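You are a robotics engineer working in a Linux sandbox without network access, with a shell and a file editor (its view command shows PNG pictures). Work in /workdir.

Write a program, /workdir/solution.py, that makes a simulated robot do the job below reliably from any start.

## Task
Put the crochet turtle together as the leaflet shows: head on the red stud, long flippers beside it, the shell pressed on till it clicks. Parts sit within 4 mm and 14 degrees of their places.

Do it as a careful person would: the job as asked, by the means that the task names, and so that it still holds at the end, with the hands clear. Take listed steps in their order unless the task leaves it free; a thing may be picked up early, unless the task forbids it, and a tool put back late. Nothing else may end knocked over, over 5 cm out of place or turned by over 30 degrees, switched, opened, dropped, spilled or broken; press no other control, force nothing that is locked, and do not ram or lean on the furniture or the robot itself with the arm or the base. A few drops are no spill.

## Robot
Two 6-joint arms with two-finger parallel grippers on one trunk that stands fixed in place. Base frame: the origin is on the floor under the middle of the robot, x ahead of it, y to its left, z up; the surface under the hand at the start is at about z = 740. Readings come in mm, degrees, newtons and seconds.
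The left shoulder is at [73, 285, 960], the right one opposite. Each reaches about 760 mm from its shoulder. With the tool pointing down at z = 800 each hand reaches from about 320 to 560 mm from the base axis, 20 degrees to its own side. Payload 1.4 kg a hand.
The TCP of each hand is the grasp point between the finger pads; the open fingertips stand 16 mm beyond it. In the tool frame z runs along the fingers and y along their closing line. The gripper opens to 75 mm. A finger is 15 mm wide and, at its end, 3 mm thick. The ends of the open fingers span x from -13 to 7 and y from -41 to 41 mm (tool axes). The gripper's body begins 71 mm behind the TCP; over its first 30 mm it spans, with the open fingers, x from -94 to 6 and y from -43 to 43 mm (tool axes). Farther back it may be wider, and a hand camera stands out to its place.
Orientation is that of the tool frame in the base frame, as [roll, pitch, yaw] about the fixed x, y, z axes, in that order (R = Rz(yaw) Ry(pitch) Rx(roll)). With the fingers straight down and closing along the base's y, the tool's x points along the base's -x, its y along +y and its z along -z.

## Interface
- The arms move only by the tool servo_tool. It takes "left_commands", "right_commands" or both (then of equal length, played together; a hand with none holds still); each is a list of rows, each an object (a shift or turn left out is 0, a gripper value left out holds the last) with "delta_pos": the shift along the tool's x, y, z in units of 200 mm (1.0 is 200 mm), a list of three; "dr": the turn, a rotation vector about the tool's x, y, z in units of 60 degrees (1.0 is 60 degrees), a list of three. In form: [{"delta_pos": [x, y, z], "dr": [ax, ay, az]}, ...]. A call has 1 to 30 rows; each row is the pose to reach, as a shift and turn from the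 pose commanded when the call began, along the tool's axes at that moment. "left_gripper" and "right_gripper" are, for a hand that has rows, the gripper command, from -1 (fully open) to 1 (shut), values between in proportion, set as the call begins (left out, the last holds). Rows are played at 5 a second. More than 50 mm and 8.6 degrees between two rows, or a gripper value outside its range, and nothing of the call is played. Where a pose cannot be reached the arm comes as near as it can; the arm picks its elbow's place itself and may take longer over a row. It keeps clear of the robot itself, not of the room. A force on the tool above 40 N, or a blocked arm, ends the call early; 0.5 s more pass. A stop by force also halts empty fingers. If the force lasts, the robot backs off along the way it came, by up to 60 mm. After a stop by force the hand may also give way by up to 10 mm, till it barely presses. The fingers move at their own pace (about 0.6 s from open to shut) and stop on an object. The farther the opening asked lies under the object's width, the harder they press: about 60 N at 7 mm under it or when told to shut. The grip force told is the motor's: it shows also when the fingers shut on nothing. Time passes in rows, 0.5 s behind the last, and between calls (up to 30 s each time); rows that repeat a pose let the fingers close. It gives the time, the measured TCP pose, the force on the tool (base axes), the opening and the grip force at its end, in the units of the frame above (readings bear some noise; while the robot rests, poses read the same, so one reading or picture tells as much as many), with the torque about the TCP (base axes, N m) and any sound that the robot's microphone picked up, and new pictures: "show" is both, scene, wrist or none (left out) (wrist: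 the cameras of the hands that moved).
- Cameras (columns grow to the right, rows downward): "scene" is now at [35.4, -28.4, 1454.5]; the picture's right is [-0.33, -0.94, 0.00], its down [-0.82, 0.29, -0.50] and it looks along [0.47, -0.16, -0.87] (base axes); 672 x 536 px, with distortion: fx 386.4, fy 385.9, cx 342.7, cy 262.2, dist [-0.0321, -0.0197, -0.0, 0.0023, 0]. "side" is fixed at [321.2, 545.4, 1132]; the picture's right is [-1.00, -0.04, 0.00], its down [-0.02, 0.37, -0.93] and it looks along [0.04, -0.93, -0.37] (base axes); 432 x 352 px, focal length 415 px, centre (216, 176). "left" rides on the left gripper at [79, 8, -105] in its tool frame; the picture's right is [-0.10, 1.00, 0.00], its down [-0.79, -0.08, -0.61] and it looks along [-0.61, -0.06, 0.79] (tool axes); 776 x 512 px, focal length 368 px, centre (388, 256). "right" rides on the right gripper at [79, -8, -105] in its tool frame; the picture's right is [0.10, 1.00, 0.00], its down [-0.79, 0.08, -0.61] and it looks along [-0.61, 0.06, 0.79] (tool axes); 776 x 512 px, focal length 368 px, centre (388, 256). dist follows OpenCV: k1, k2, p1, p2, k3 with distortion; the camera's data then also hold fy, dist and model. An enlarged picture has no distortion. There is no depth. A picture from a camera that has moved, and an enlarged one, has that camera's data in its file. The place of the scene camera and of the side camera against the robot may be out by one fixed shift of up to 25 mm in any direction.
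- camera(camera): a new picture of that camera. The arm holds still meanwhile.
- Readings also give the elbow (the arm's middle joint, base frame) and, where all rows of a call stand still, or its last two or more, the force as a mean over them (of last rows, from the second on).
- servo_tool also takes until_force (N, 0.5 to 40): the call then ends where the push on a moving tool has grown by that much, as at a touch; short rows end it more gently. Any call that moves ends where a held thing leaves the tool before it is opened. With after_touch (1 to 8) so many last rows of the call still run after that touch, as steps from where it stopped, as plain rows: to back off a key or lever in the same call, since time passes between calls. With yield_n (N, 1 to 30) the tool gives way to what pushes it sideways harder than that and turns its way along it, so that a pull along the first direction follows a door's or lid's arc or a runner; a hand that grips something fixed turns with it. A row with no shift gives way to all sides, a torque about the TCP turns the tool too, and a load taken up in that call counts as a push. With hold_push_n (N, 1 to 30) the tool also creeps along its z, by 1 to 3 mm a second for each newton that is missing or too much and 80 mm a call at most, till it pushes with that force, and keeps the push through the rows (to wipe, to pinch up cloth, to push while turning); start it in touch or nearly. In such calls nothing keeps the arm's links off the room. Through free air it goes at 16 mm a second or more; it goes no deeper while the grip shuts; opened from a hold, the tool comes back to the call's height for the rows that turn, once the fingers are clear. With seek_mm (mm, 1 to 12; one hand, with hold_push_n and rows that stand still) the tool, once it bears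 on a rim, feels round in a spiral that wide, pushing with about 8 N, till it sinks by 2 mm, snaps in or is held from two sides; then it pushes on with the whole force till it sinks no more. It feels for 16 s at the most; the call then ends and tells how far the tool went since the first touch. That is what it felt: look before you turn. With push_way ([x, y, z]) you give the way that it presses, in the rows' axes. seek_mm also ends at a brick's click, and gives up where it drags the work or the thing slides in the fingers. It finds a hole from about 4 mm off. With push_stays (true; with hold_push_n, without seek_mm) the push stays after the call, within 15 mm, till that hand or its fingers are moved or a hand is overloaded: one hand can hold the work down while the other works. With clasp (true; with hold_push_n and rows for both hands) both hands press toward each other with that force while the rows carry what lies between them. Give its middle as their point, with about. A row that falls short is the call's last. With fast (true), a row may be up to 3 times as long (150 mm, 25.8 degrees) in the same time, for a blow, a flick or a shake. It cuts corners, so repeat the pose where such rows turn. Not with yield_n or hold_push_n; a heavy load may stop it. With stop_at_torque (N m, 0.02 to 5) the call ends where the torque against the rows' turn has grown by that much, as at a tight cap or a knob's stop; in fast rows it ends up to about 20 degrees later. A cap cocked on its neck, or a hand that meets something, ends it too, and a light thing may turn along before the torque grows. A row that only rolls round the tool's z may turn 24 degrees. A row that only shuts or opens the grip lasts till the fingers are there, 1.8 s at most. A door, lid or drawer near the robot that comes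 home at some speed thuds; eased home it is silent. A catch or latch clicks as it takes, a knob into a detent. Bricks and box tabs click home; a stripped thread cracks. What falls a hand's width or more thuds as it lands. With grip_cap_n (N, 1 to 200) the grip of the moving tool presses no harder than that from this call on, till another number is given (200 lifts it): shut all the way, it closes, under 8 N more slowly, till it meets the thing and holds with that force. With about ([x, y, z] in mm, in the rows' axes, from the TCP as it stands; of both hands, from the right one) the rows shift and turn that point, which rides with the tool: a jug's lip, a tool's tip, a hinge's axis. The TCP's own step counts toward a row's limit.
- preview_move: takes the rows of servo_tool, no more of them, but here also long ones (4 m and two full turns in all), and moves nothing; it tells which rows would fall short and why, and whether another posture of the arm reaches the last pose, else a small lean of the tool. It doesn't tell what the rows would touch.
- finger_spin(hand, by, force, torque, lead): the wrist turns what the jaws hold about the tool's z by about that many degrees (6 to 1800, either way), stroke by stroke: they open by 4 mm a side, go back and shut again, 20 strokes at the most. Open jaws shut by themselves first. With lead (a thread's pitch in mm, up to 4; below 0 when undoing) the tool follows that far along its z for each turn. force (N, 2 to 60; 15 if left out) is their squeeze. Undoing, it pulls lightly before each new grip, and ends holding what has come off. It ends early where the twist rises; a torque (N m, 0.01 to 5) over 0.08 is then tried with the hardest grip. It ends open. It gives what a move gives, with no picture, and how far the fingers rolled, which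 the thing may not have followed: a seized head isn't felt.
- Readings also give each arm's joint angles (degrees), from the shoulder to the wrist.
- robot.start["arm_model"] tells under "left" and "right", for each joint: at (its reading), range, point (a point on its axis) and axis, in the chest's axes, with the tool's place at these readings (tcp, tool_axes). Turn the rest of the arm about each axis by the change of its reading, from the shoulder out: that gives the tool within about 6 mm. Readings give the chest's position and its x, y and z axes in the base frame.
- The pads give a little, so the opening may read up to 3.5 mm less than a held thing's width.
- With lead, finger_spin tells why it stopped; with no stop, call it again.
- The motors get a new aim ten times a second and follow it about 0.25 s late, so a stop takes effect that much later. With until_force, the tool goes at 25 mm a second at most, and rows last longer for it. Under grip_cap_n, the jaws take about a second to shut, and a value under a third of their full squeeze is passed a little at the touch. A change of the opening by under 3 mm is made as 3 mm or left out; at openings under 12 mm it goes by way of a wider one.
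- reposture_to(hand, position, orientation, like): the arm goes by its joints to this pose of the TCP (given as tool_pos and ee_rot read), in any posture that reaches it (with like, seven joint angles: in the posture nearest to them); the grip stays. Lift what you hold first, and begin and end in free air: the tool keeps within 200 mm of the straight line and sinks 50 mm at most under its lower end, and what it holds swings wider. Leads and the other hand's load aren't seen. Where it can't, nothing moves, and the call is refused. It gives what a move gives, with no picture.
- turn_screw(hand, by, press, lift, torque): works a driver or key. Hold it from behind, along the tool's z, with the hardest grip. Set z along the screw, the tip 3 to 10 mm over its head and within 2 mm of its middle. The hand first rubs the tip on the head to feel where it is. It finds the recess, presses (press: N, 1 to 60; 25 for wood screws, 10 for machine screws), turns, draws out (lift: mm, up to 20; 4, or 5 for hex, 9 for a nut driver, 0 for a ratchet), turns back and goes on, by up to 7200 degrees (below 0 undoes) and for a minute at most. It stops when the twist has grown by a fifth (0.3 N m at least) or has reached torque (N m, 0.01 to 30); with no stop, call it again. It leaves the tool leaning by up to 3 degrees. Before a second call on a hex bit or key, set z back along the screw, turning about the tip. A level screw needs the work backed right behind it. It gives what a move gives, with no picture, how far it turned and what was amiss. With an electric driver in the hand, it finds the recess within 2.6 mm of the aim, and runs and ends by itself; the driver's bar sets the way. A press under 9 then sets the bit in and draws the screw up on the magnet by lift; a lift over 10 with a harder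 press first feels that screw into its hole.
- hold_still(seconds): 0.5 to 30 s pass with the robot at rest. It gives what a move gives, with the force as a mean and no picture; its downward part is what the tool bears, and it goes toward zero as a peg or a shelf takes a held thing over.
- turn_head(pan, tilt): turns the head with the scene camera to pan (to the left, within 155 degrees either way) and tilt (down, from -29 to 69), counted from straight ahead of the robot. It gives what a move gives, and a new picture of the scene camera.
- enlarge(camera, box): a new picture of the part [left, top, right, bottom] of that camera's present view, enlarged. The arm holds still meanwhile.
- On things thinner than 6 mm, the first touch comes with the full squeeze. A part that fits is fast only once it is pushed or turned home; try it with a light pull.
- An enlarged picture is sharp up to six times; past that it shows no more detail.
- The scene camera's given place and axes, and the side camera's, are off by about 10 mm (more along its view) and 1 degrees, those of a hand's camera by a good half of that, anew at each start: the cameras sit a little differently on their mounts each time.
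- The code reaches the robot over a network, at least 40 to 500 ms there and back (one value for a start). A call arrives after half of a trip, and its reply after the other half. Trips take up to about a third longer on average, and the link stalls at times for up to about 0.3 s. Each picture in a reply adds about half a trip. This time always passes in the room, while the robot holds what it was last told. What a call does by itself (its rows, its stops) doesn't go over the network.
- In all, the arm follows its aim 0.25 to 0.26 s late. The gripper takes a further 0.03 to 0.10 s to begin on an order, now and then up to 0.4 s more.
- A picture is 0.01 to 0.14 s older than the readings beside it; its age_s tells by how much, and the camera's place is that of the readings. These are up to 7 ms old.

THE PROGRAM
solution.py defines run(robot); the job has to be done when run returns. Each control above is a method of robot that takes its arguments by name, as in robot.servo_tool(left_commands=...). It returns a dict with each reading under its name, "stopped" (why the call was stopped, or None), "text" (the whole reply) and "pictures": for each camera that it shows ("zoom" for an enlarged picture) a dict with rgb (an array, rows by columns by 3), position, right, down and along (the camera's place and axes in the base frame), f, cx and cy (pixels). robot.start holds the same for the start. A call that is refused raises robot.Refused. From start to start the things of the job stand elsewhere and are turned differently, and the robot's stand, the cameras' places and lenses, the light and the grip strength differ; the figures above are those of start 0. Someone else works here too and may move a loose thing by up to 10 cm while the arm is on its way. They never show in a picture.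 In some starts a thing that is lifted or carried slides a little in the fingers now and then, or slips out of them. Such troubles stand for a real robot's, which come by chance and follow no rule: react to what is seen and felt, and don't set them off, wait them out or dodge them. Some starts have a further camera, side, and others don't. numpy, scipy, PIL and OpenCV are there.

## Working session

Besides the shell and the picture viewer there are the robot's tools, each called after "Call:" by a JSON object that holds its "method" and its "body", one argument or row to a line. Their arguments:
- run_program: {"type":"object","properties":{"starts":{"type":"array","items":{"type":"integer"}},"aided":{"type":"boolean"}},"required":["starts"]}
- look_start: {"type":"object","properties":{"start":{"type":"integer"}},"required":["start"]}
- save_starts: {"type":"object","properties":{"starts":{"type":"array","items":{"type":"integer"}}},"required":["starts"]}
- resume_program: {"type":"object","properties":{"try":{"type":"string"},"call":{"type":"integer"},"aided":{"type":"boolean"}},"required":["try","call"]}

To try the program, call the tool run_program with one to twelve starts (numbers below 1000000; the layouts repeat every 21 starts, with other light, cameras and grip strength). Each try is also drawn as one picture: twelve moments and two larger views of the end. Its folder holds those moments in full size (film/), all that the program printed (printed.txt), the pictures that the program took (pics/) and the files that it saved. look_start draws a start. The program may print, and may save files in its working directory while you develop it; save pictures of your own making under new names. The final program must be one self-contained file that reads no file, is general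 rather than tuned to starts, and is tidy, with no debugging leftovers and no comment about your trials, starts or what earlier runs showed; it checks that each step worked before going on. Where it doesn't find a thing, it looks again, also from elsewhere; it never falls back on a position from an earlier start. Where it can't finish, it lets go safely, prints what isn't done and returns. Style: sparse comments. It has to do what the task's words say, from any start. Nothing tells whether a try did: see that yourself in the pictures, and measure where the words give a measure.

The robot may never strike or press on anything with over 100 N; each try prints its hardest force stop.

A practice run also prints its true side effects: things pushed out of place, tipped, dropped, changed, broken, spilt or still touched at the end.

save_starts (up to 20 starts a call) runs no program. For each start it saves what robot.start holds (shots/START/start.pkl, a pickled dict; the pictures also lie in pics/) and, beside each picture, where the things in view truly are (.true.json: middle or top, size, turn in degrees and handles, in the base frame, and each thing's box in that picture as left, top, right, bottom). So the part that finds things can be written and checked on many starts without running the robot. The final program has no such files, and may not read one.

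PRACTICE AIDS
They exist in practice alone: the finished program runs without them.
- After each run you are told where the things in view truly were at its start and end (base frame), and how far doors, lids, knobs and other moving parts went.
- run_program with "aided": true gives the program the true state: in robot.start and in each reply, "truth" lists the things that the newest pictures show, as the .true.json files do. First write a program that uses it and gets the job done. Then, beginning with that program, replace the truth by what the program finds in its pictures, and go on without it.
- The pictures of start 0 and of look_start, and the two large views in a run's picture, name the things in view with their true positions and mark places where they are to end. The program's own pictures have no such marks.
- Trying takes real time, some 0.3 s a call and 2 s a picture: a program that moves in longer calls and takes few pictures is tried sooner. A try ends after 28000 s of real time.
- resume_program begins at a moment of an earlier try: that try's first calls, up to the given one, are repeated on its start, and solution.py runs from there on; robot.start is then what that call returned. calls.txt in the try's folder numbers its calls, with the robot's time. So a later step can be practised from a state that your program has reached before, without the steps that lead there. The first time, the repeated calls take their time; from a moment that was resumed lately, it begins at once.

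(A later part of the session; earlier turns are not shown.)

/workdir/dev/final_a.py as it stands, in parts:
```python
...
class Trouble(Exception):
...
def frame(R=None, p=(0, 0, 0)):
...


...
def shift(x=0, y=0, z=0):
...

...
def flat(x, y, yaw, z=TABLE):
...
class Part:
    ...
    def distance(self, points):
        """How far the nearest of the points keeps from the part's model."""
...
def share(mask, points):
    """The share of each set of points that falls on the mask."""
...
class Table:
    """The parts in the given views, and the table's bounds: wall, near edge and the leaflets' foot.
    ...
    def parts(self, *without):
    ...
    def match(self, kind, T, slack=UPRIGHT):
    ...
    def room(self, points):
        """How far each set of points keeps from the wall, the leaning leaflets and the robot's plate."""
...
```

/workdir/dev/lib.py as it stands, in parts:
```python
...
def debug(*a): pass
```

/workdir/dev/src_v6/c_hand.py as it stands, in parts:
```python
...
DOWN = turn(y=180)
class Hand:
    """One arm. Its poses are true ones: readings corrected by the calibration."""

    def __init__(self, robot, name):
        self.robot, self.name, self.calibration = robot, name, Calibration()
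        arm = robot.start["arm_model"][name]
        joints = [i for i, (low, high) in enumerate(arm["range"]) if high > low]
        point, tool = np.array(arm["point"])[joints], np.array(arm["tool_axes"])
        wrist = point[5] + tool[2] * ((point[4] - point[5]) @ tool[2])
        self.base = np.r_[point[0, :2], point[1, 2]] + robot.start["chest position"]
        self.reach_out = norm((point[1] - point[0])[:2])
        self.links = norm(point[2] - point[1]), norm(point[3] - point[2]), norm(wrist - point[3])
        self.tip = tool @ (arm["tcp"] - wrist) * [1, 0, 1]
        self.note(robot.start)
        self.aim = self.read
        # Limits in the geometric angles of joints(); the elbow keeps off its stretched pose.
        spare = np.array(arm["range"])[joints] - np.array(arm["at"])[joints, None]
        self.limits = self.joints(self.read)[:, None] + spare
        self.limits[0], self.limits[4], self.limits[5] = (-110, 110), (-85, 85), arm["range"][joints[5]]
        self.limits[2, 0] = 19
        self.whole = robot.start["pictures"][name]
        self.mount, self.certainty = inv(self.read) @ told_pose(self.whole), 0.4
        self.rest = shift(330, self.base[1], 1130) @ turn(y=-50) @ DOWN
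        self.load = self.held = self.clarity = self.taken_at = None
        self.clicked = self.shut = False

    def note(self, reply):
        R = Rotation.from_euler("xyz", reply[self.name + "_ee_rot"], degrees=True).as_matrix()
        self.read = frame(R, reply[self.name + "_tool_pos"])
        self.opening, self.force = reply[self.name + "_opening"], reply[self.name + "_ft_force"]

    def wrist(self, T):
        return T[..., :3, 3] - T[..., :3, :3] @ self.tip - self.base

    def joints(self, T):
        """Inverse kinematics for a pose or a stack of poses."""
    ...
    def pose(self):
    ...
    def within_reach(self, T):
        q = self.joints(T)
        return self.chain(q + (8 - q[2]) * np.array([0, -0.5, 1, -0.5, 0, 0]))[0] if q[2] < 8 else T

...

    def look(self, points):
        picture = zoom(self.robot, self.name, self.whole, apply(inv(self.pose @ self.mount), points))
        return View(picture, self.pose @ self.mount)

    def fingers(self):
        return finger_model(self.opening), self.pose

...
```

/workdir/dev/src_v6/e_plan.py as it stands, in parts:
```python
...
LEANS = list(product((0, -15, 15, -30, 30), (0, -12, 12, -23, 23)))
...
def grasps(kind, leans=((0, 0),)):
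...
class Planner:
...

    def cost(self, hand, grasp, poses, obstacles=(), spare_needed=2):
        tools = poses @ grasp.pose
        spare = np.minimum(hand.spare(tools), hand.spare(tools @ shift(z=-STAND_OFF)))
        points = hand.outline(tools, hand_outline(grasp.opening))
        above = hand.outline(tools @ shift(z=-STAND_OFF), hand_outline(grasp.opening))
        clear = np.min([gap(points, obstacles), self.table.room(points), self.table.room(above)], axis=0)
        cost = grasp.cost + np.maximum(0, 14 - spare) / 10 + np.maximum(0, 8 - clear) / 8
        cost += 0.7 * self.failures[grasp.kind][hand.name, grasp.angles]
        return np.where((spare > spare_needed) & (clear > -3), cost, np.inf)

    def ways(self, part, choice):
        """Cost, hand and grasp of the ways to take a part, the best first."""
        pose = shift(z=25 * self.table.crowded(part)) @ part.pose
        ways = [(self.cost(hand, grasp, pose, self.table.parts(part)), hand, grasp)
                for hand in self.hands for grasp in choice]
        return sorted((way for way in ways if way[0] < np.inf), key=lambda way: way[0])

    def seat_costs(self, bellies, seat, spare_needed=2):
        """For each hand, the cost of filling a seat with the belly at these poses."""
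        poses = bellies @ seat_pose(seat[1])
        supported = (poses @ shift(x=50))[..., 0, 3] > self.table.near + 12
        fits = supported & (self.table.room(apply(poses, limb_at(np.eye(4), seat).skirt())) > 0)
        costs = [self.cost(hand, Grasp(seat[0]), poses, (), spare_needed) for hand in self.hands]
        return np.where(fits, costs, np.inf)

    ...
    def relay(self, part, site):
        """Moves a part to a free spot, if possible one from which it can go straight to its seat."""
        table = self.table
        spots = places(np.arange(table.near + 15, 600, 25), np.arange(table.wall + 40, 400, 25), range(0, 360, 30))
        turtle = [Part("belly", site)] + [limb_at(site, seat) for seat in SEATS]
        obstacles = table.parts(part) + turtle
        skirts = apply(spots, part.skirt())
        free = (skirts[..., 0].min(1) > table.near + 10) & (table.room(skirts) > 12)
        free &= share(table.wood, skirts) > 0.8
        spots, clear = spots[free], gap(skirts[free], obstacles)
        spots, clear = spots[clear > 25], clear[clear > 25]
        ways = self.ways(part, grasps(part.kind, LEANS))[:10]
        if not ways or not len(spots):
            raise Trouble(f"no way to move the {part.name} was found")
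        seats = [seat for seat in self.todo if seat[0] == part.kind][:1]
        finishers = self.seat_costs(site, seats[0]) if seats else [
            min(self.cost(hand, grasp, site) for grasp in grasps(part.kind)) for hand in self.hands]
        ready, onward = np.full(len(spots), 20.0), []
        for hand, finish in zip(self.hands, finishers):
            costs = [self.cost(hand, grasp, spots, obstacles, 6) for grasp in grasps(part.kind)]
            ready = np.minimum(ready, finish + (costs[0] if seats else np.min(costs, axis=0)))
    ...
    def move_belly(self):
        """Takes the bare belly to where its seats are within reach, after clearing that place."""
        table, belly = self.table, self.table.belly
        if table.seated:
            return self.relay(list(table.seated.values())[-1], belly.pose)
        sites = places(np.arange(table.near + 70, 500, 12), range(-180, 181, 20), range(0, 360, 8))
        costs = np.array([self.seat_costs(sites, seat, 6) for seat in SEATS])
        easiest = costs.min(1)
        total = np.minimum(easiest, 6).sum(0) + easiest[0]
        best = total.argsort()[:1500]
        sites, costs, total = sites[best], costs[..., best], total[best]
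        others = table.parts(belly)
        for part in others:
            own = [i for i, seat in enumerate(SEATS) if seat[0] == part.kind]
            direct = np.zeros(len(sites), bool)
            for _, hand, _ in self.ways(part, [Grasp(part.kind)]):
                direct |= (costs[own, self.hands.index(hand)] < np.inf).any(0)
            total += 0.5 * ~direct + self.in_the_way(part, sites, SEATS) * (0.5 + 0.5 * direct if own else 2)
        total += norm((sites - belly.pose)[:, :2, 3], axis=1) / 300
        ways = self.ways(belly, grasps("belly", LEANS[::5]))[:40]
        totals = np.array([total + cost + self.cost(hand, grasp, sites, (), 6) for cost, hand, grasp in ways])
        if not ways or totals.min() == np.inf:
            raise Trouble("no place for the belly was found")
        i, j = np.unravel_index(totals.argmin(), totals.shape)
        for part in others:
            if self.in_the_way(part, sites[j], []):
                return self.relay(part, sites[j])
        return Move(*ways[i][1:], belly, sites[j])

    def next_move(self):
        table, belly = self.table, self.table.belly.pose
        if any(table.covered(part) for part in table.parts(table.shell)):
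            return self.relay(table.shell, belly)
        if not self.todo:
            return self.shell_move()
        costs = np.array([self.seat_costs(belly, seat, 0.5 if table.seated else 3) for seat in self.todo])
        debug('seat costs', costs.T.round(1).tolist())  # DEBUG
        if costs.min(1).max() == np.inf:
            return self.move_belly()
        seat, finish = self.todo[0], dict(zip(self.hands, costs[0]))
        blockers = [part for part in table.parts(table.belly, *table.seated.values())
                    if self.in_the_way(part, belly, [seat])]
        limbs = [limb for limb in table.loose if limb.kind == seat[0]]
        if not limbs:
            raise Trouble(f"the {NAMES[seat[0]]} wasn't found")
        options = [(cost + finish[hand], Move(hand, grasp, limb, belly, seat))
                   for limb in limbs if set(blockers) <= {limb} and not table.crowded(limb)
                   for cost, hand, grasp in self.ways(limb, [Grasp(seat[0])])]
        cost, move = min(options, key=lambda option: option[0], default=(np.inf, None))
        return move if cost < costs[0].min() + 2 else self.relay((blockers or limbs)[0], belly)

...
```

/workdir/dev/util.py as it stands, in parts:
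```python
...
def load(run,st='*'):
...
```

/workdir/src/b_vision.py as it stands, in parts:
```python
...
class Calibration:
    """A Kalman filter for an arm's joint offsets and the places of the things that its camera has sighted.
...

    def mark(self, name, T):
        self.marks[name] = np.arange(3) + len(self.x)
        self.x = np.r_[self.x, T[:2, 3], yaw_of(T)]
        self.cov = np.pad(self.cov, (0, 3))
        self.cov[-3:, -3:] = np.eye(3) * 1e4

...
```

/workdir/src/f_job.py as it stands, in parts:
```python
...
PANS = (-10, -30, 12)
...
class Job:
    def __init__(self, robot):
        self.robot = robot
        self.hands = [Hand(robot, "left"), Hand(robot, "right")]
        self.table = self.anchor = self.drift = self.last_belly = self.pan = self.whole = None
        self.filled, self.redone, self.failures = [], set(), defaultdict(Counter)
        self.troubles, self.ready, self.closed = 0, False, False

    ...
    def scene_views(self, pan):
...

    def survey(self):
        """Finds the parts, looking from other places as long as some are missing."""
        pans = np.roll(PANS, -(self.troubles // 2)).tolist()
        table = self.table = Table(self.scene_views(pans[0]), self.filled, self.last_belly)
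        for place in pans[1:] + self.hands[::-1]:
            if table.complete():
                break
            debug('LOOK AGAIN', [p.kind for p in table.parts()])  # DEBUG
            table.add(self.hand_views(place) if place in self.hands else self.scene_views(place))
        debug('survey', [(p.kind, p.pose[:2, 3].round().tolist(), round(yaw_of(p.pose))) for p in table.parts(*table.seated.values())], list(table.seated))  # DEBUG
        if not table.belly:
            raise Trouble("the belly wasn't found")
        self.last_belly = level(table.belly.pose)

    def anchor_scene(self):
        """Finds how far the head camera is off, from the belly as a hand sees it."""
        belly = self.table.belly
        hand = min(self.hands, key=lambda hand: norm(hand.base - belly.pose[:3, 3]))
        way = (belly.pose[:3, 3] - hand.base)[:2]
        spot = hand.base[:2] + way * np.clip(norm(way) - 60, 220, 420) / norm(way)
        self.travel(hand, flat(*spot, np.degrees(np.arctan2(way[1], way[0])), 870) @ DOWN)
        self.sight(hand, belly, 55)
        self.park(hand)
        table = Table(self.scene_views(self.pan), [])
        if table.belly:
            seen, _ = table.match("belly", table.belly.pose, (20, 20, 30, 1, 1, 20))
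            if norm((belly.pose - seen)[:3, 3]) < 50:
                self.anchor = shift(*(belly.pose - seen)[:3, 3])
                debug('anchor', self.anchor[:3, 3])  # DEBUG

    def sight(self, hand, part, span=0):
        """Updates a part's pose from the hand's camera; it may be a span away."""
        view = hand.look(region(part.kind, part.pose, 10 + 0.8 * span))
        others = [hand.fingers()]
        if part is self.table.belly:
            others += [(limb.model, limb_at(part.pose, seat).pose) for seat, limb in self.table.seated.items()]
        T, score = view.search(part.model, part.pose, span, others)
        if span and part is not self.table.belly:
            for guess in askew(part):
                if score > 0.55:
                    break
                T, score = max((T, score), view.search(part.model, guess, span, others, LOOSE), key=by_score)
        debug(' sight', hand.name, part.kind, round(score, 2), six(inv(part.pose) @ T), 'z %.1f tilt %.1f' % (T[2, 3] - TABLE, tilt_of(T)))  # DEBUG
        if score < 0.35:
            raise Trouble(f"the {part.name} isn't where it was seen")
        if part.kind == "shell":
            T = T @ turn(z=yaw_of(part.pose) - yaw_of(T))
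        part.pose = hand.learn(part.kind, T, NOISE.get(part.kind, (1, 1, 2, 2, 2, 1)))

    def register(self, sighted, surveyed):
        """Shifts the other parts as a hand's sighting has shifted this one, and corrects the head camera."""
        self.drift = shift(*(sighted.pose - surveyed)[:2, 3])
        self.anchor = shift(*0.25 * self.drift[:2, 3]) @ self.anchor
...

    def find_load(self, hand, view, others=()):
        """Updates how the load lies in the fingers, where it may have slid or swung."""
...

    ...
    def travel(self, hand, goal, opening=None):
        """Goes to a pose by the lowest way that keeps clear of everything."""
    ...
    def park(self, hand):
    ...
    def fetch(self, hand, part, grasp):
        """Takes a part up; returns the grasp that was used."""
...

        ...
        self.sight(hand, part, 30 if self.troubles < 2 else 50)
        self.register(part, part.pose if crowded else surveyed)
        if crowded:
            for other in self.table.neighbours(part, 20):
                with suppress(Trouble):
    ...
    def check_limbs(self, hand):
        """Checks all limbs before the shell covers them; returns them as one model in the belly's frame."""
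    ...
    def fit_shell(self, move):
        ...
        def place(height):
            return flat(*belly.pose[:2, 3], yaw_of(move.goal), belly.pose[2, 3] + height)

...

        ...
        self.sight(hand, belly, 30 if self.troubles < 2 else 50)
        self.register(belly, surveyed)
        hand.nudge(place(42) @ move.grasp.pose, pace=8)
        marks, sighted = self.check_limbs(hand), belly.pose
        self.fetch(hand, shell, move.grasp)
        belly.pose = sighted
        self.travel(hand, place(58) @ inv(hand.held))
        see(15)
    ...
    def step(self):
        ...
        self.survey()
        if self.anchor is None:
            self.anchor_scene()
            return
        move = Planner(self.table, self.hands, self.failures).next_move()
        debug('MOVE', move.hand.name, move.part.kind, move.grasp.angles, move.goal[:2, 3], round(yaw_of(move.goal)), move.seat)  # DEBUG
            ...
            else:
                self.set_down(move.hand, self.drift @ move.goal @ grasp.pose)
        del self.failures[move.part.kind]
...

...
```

View /workdir/v/s.png

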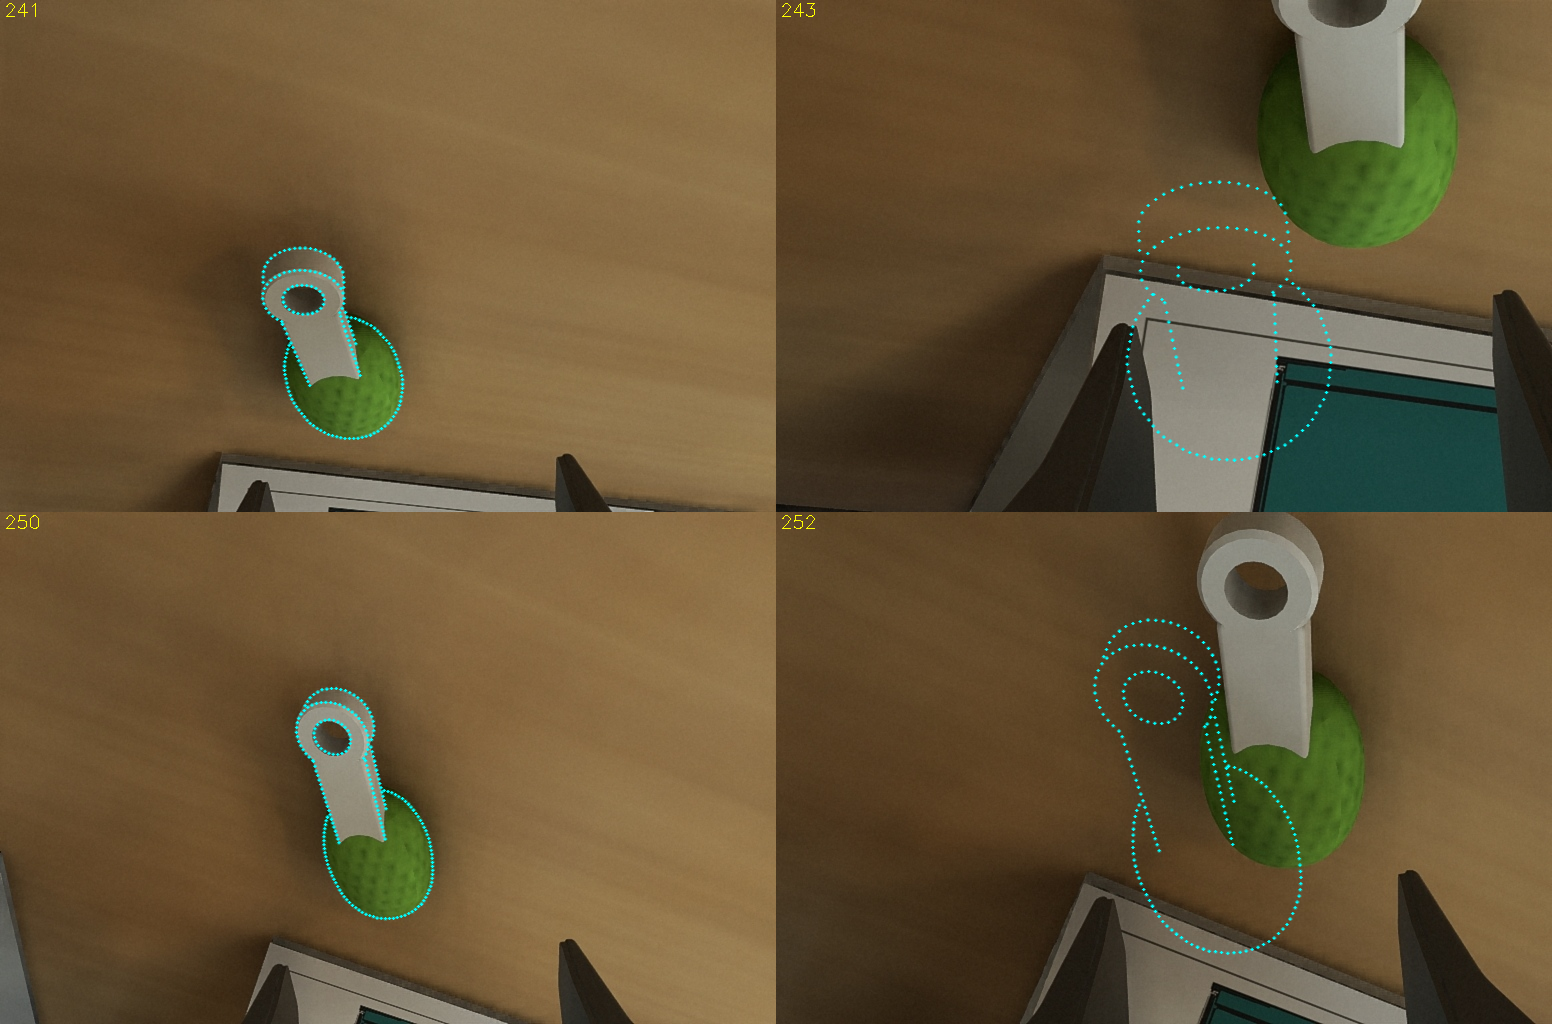

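```bash
cd /workdir; cp -r src dev/src_v7; cat dev/ed.py; python - <<'E'
def sub(f,a,b):
    s=open(f).read(); assert s.count(a)==1,(f,a,s.count(a)); open(f,'w').write(s.replace(a,b))
B,C,E,F='src/b_vision.py','src/c_hand.py','src/e_plan.py','src/f_job.py'
sub(B,'''    def mark(self, name, T):''','''    def rebase(self, step):
        for index in self.marks.values():
            self.x[index[:2]] += step[:2]

    def mark(self, name, T):''')
sub(C,'''    """One arm. Its poses are true ones: readings corrected by the calibration."""''','''    """One arm. Its poses are its readings, shifted into the survey's frame and corrected by the calibration."""''')
sub(C,'''        self.robot, self.name, self.calibration = robot, name, Calibration()
''','''        self.robot, self.name, self.calibration, self.origin = robot, name, Calibration(), np.zeros(3)
''')
sub(C,'''self.clicked = self.shut = False''','''self.clicked = self.shut = self.aligned = False''')
sub(C,'''frame(R, reply[self.name + "_tool_pos"])''','''frame(R, self.origin + reply[self.name + "_tool_pos"])''')
sub(C,'''    def wrist(self, T):''','''    def rebase(self, step):
        """Shifts the frame of this arm's poses."""
        self.origin, self.base = self.origin + step, self.base + step
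        self.read, self.aim = shift(*step) @ self.read, shift(*step) @ self.aim
        self.calibration.rebase(step)

    def wrist(self, T):''')
sub(C,'''(8 - q[2]) * np.array([0, -0.5, 1, -0.5, 0, 0]))[0] if q[2] < 8 else T''','''(11 - q[2]) * np.array([0, -0.5, 1, -0.5, 0, 0]))[0] if q[2] < 11 else T''')
sub(C,'''    def look(self, points):
''','''    def look(self, points):
        if self.joints(self.read)[2] < 17:
            # A stretched arm is slow to come to rest.
            self.note(self.robot.hold_still(seconds=1.5))
            debug(' stretched', self.joints(self.read))  # DEBUG
''')
sub(E,'''obstacles=(), spare_needed=2):
        tools''','''obstacles=(), margin=2):
        """The margin is the spare angle that the joints need; below zero the hand may also come nearer to things."""
        tools''')
sub(E,'''(spare > spare_needed) & (clear > -3)''','''(spare > margin) & (clear > 5 * min(margin, 0) - 3)''')
sub(E,'''    def ways(self, part, choice):''','''    def ways(self, part, choice, margin=2):''')
sub(E,'''pose, self.table.parts(part)), hand, grasp)''','''pose, self.table.parts(part), margin), hand, grasp)''')
sub(E,'''seat, spare_needed=2):''','''seat, margin=2):''')
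sub(E,'''poses, (), spare_needed)''','''poses, (), margin)''')
sub(E,'''        free = (skirts[..., 0].min(1) > table.near + 10) & (table.room(skirts) > 12)
        free &= share(table.wood, skirts) > 0.8
        spots, clear = spots[free], gap(skirts[free], obstacles)
''','''        free = (skirts[..., 0].min(1) > table.near + 10) & (share(table.wood, skirts) > 0.8)
        spots, clear = spots[free], np.minimum(gap(skirts[free], obstacles), table.room(skirts[free]) + 5)
''')
sub(E,'''        ways = self.ways(part, grasps(part.kind, LEANS))[:10]
''','''        choice = grasps(part.kind, LEANS)
        ways = (self.ways(part, choice) or self.ways(part, choice, -1))[:10]
''')
sub(E,'''        ways = self.ways(belly, grasps("belly", LEANS[::5]))[:40]
''','''        choice = grasps("belly", LEANS[::5])
        ways = (self.ways(belly, choice) or self.ways(belly, choice, -1))[:40]
''')
sub(E,'''0.5 if table.seated else 3''','''0 if table.seated else 3''')
sub(F,'''self.anchor = self.drift = self.last_belly''','''self.anchor = self.last_belly''')
s=open(F).read()
a,b=s.index('    def anchor_scene'),s.index('    def sight(')
s=s[:a]+'''    def align(self, hand):
        """Brings a hand and the head camera into one frame, from the belly as both see it."""
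        belly, surveyed = self.table.belly, self.table.belly.pose
        way = (surveyed[:3, 3] - hand.base)[:2]
        spot = hand.base[:2] + way * np.clip(norm(way) - 60, 220, 420) / norm(way)
        self.travel(hand, flat(*spot, np.degrees(np.arctan2(way[1], way[0])), 870) @ DOWN)
        self.sight(hand, belly, 55 + 10 * self.troubles)
        self.park(hand)
        table = Table(self.scene_views(self.pans()[0]), [])
        if not table.belly or norm((table.belly.pose - surveyed)[:3, 3]) > 5:
            raise Trouble("the belly has been moved")
        if self.anchor is None:
            seen, _ = table.match("belly", surveyed, (20, 20, 30, 1, 1, 20))
            self.anchor = shift(*(belly.pose - seen)[:3, 3])
        else:
            hand.rebase((surveyed - belly.pose)[:3, 3] * (1, 1, 0))
        hand.aligned = True
        debug('anchor', self.anchor[:3, 3], hand.name, hand.origin, hand.calibration.offsets)  # DEBUG

'''+s[b:]
a,b=s.index('    def register'),s.index('    def find_load')
s=s[:a]+'''    def register(self, hand, part, surveyed):
        """Shifts a hand's frame part of the way from where it has sighted a part to where that was surveyed."""
        step = (surveyed - part.pose)[:3, 3] * (1, 1, 0)
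        debug(' register', hand.name, round(norm(step)), step[:2], hand.origin[:2], hand.calibration.offsets)  # DEBUG
        if norm(step) > 30 and not self.troubles:
            raise Trouble(f"the {part.name} has been moved")
        step *= 0.6 / max(1, norm(step) / 30)
        hand.rebase(step)
        part.pose = shift(*step) @ part.pose

'''+s[b:]
open(F,'w').write(s)
sub(F,'''    def survey(self):
        """Finds the parts, looking from other places as long as some are missing."""
        pans = np.roll(PANS, -(self.troubles // 2)).tolist()
''','''    def pans(self):
        return np.roll(PANS, -(self.troubles // 2)).tolist()

    def survey(self):
        """Finds the parts, looking from other places as long as some are missing."""
        pans = self.pans()
''')
sub(F,'''        self.register(part, part.pose if crowded else surveyed)
        if crowded:
''','''        if not crowded:
            self.register(hand, part, surveyed)
        else:
''')
sub(F,'''self.register(belly, surveyed)''','''self.register(hand, belly, surveyed)''')
sub(F,'''        marks, sighted = self.check_limbs(hand), belly.pose
        self.fetch(hand, shell, move.grasp)
        belly.pose = sighted
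''','''        marks, origin = self.check_limbs(hand), hand.origin
        self.fetch(hand, shell, move.grasp)
        belly.pose = shift(*hand.origin - origin) @ belly.pose
''')
sub(F,'''        if self.anchor is None:
            self.anchor_scene()
            return
''','''        distance = {hand: norm((self.table.belly.pose[:3, 3] - hand.base)[:2]) for hand in self.hands}
        for hand in sorted(self.hands, key=distance.get):
            if self.anchor is None or not hand.aligned and not self.troubles and distance[hand] < 560:
                return self.align(hand)
''')
sub(F,'''self.drift @ move.goal''','''move.goal''')
E
grep -n 'drift\|spare_needed' src/*.py; ./build.sh; export OMP_NUM_THREADS=1 OPENBLAS_NUM_THREADS=1; (python dev/t_plan.py $(seq 21 30) > /tmp/p1.txt 2>&1 & python dev/t_plan.py $(seq 31 40) > /tmp/p2.txt 2>&1; wait); cat /tmp/p1.txt /tmp/p2.txt; python - <<'E'
exec(open('/workdir/dev/lib.py').read())
import types
S=load(22,54)[0][3]; h=Hand(types.SimpleNamespace(start=S),'left'); print(h.base,h.limits,h.links)
E
```

```text
def sub(path,*pairs):
    s=open(path).read()
    for a,b in pairs:
        assert s.count(a)==1,(path,a,s.count(a))
        s=s.replace(a,b)
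    open(path,'w').write(s)
def cut(path,a,b,new):
    s=open(path).read(); i=s.index(a); j=s.index(b,i); open(path,'w').write(s[:i]+new+s[j:])
1507 solution.py
21 12 15s  r:lon r:bel[394.  40.  80.] r:hea(0,) l:HEA r:LON r:lon(0,) l:LON l:SHO r:tai r:SHO l:TAI r:SHE
22 10 10s  r:sho r:bel[ 380. -120.  -32.] r:HEA r:LON r:LON r:SHO l:SHO l:tai(-12,) r:TAI r:SHE
23 14 14s  r:sho l:bel[396.  40.  80.] r:hea r:hea(-23,) l:hea l:HEA r:LON l:LON l:SHO l:sho r:SHO l:tai(0,) l:TAI r:SHE
24 12 17s  r:lon r:bel[ 378. -140.  -40.] r:hea r:HEA r:LON l:lon r:LON r:SHO l:SHO l:tai r:TAI r:SHE
25 11 13s  l:sho r:bel[404. -40. -80.] r:HEA r:LON l:lon l:LON l:SHO r:SHO l:tai(-12,) r:TAI r:SHE
26 12 14s  l:sho r:bel[392.  40.  80.] r:hea l:HEA r:LON l:LON l:SHO l:sho r:SHO l:tai l:TAI r:SHE
27 11 14s  l:bel[376. 160.  48.] r:hea l:HEA l:LON r:lon l:LON r:SHO l:SHO l:TAI r:she l:SHE
28 13 20s  l:sho r:bel[380. -40.  96.] r:HEA r:LON l:lon(0,) l:LON l:SHO r:sho(0,) r:SHO r:tai(0,) r:TAI r:she(0,) r:SHE
29 12 15s  r:hea r:tai r:bel(0,)[ 378. -160.  128.] r:HEA l:LON r:lon(0,) r:LON r:SHO r:sho(0,) r:SHO r:TAI r:SHE
30 13 11s  r:lon r:bel[392.  40.  80.] r:hea l:HEA r:LON r:lon l:LON l:SHO l:sho r:SHO r:tai l:TAI r:SHE
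31 13 14s  r:bel[ 378. -100.  144.] r:hea(0,) r:HEA r:sho l:lon l:LON r:lon r:LON r:SHO r:SHO l:tai r:TAI r:SHE
32 13 10s  r:bel[ 374. -120.  -40.] r:lon r:hea(-12,) r:HEA r:LON r:LON l:sho r:SHO l:sho(0,) l:SHO l:tai r:TAI r:SHE
33 11 7s  l:bel[396. -40. -80.] r:HEA r:LON l:LON l:sho l:SHO l:sho r:SHO l:tai r:TAI r:SHE
34 10 12s  r:tai l:bel[380. -20. 104.] r:HEA r:LON l:LON l:SHO r:sho r:SHO r:TAI r:SHE
35 10 13s  r:sho r:bel[ 370. -100.  -24.] r:hea r:HEA r:LON r:LON r:SHO l:SHO r:TAI r:SHE
36 11 13s  l:sho r:bel[380. -20. -80.] r:HEA r:LON l:LON l:SHO l:sho r:SHO l:tai(0,) r:TAI r:SHE
37 13 12s  l:bel[370. -60. -80.] r:hea r:HEA l:lon r:LON r:lon l:LON l:SHO l:sho r:SHO r:tai(12,) r:TAI r:SHE
38 14 22s  l:sho l:sho r:bel(0,)[380. -20. 104.] r:HEA r:LON l:lon l:LON l:SHO l:sho r:SHO l:tai(0,) r:TAI r:she(0,) r:SHE
39 11 12s  r:tai r:bel[ 394. -160.  128.] r:HEA l:LON r:LON l:sho(-12,) r:SHO r:sho r:SHO r:TAI r:SHE
40 13 15s  r:lon r:bel(0,)[388. -40. -80.] r:HEA r:LON r:lon(0,) l:LON l:sho(0,) l:SHO r:sho r:SHO l:tai r:TAI r:SHE
[ 60.  300.1 959.8] [[-110.   110. ]
 [ -87.9  118.1]
 [  19.   161.1]
 [ -74.1  101.9]
 [ -85.    85. ]
 [-118.   118. ]] (np.float64(264.0273849433047), np.float64(252.23742783338082), np.float64(73.94873740453333))
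```

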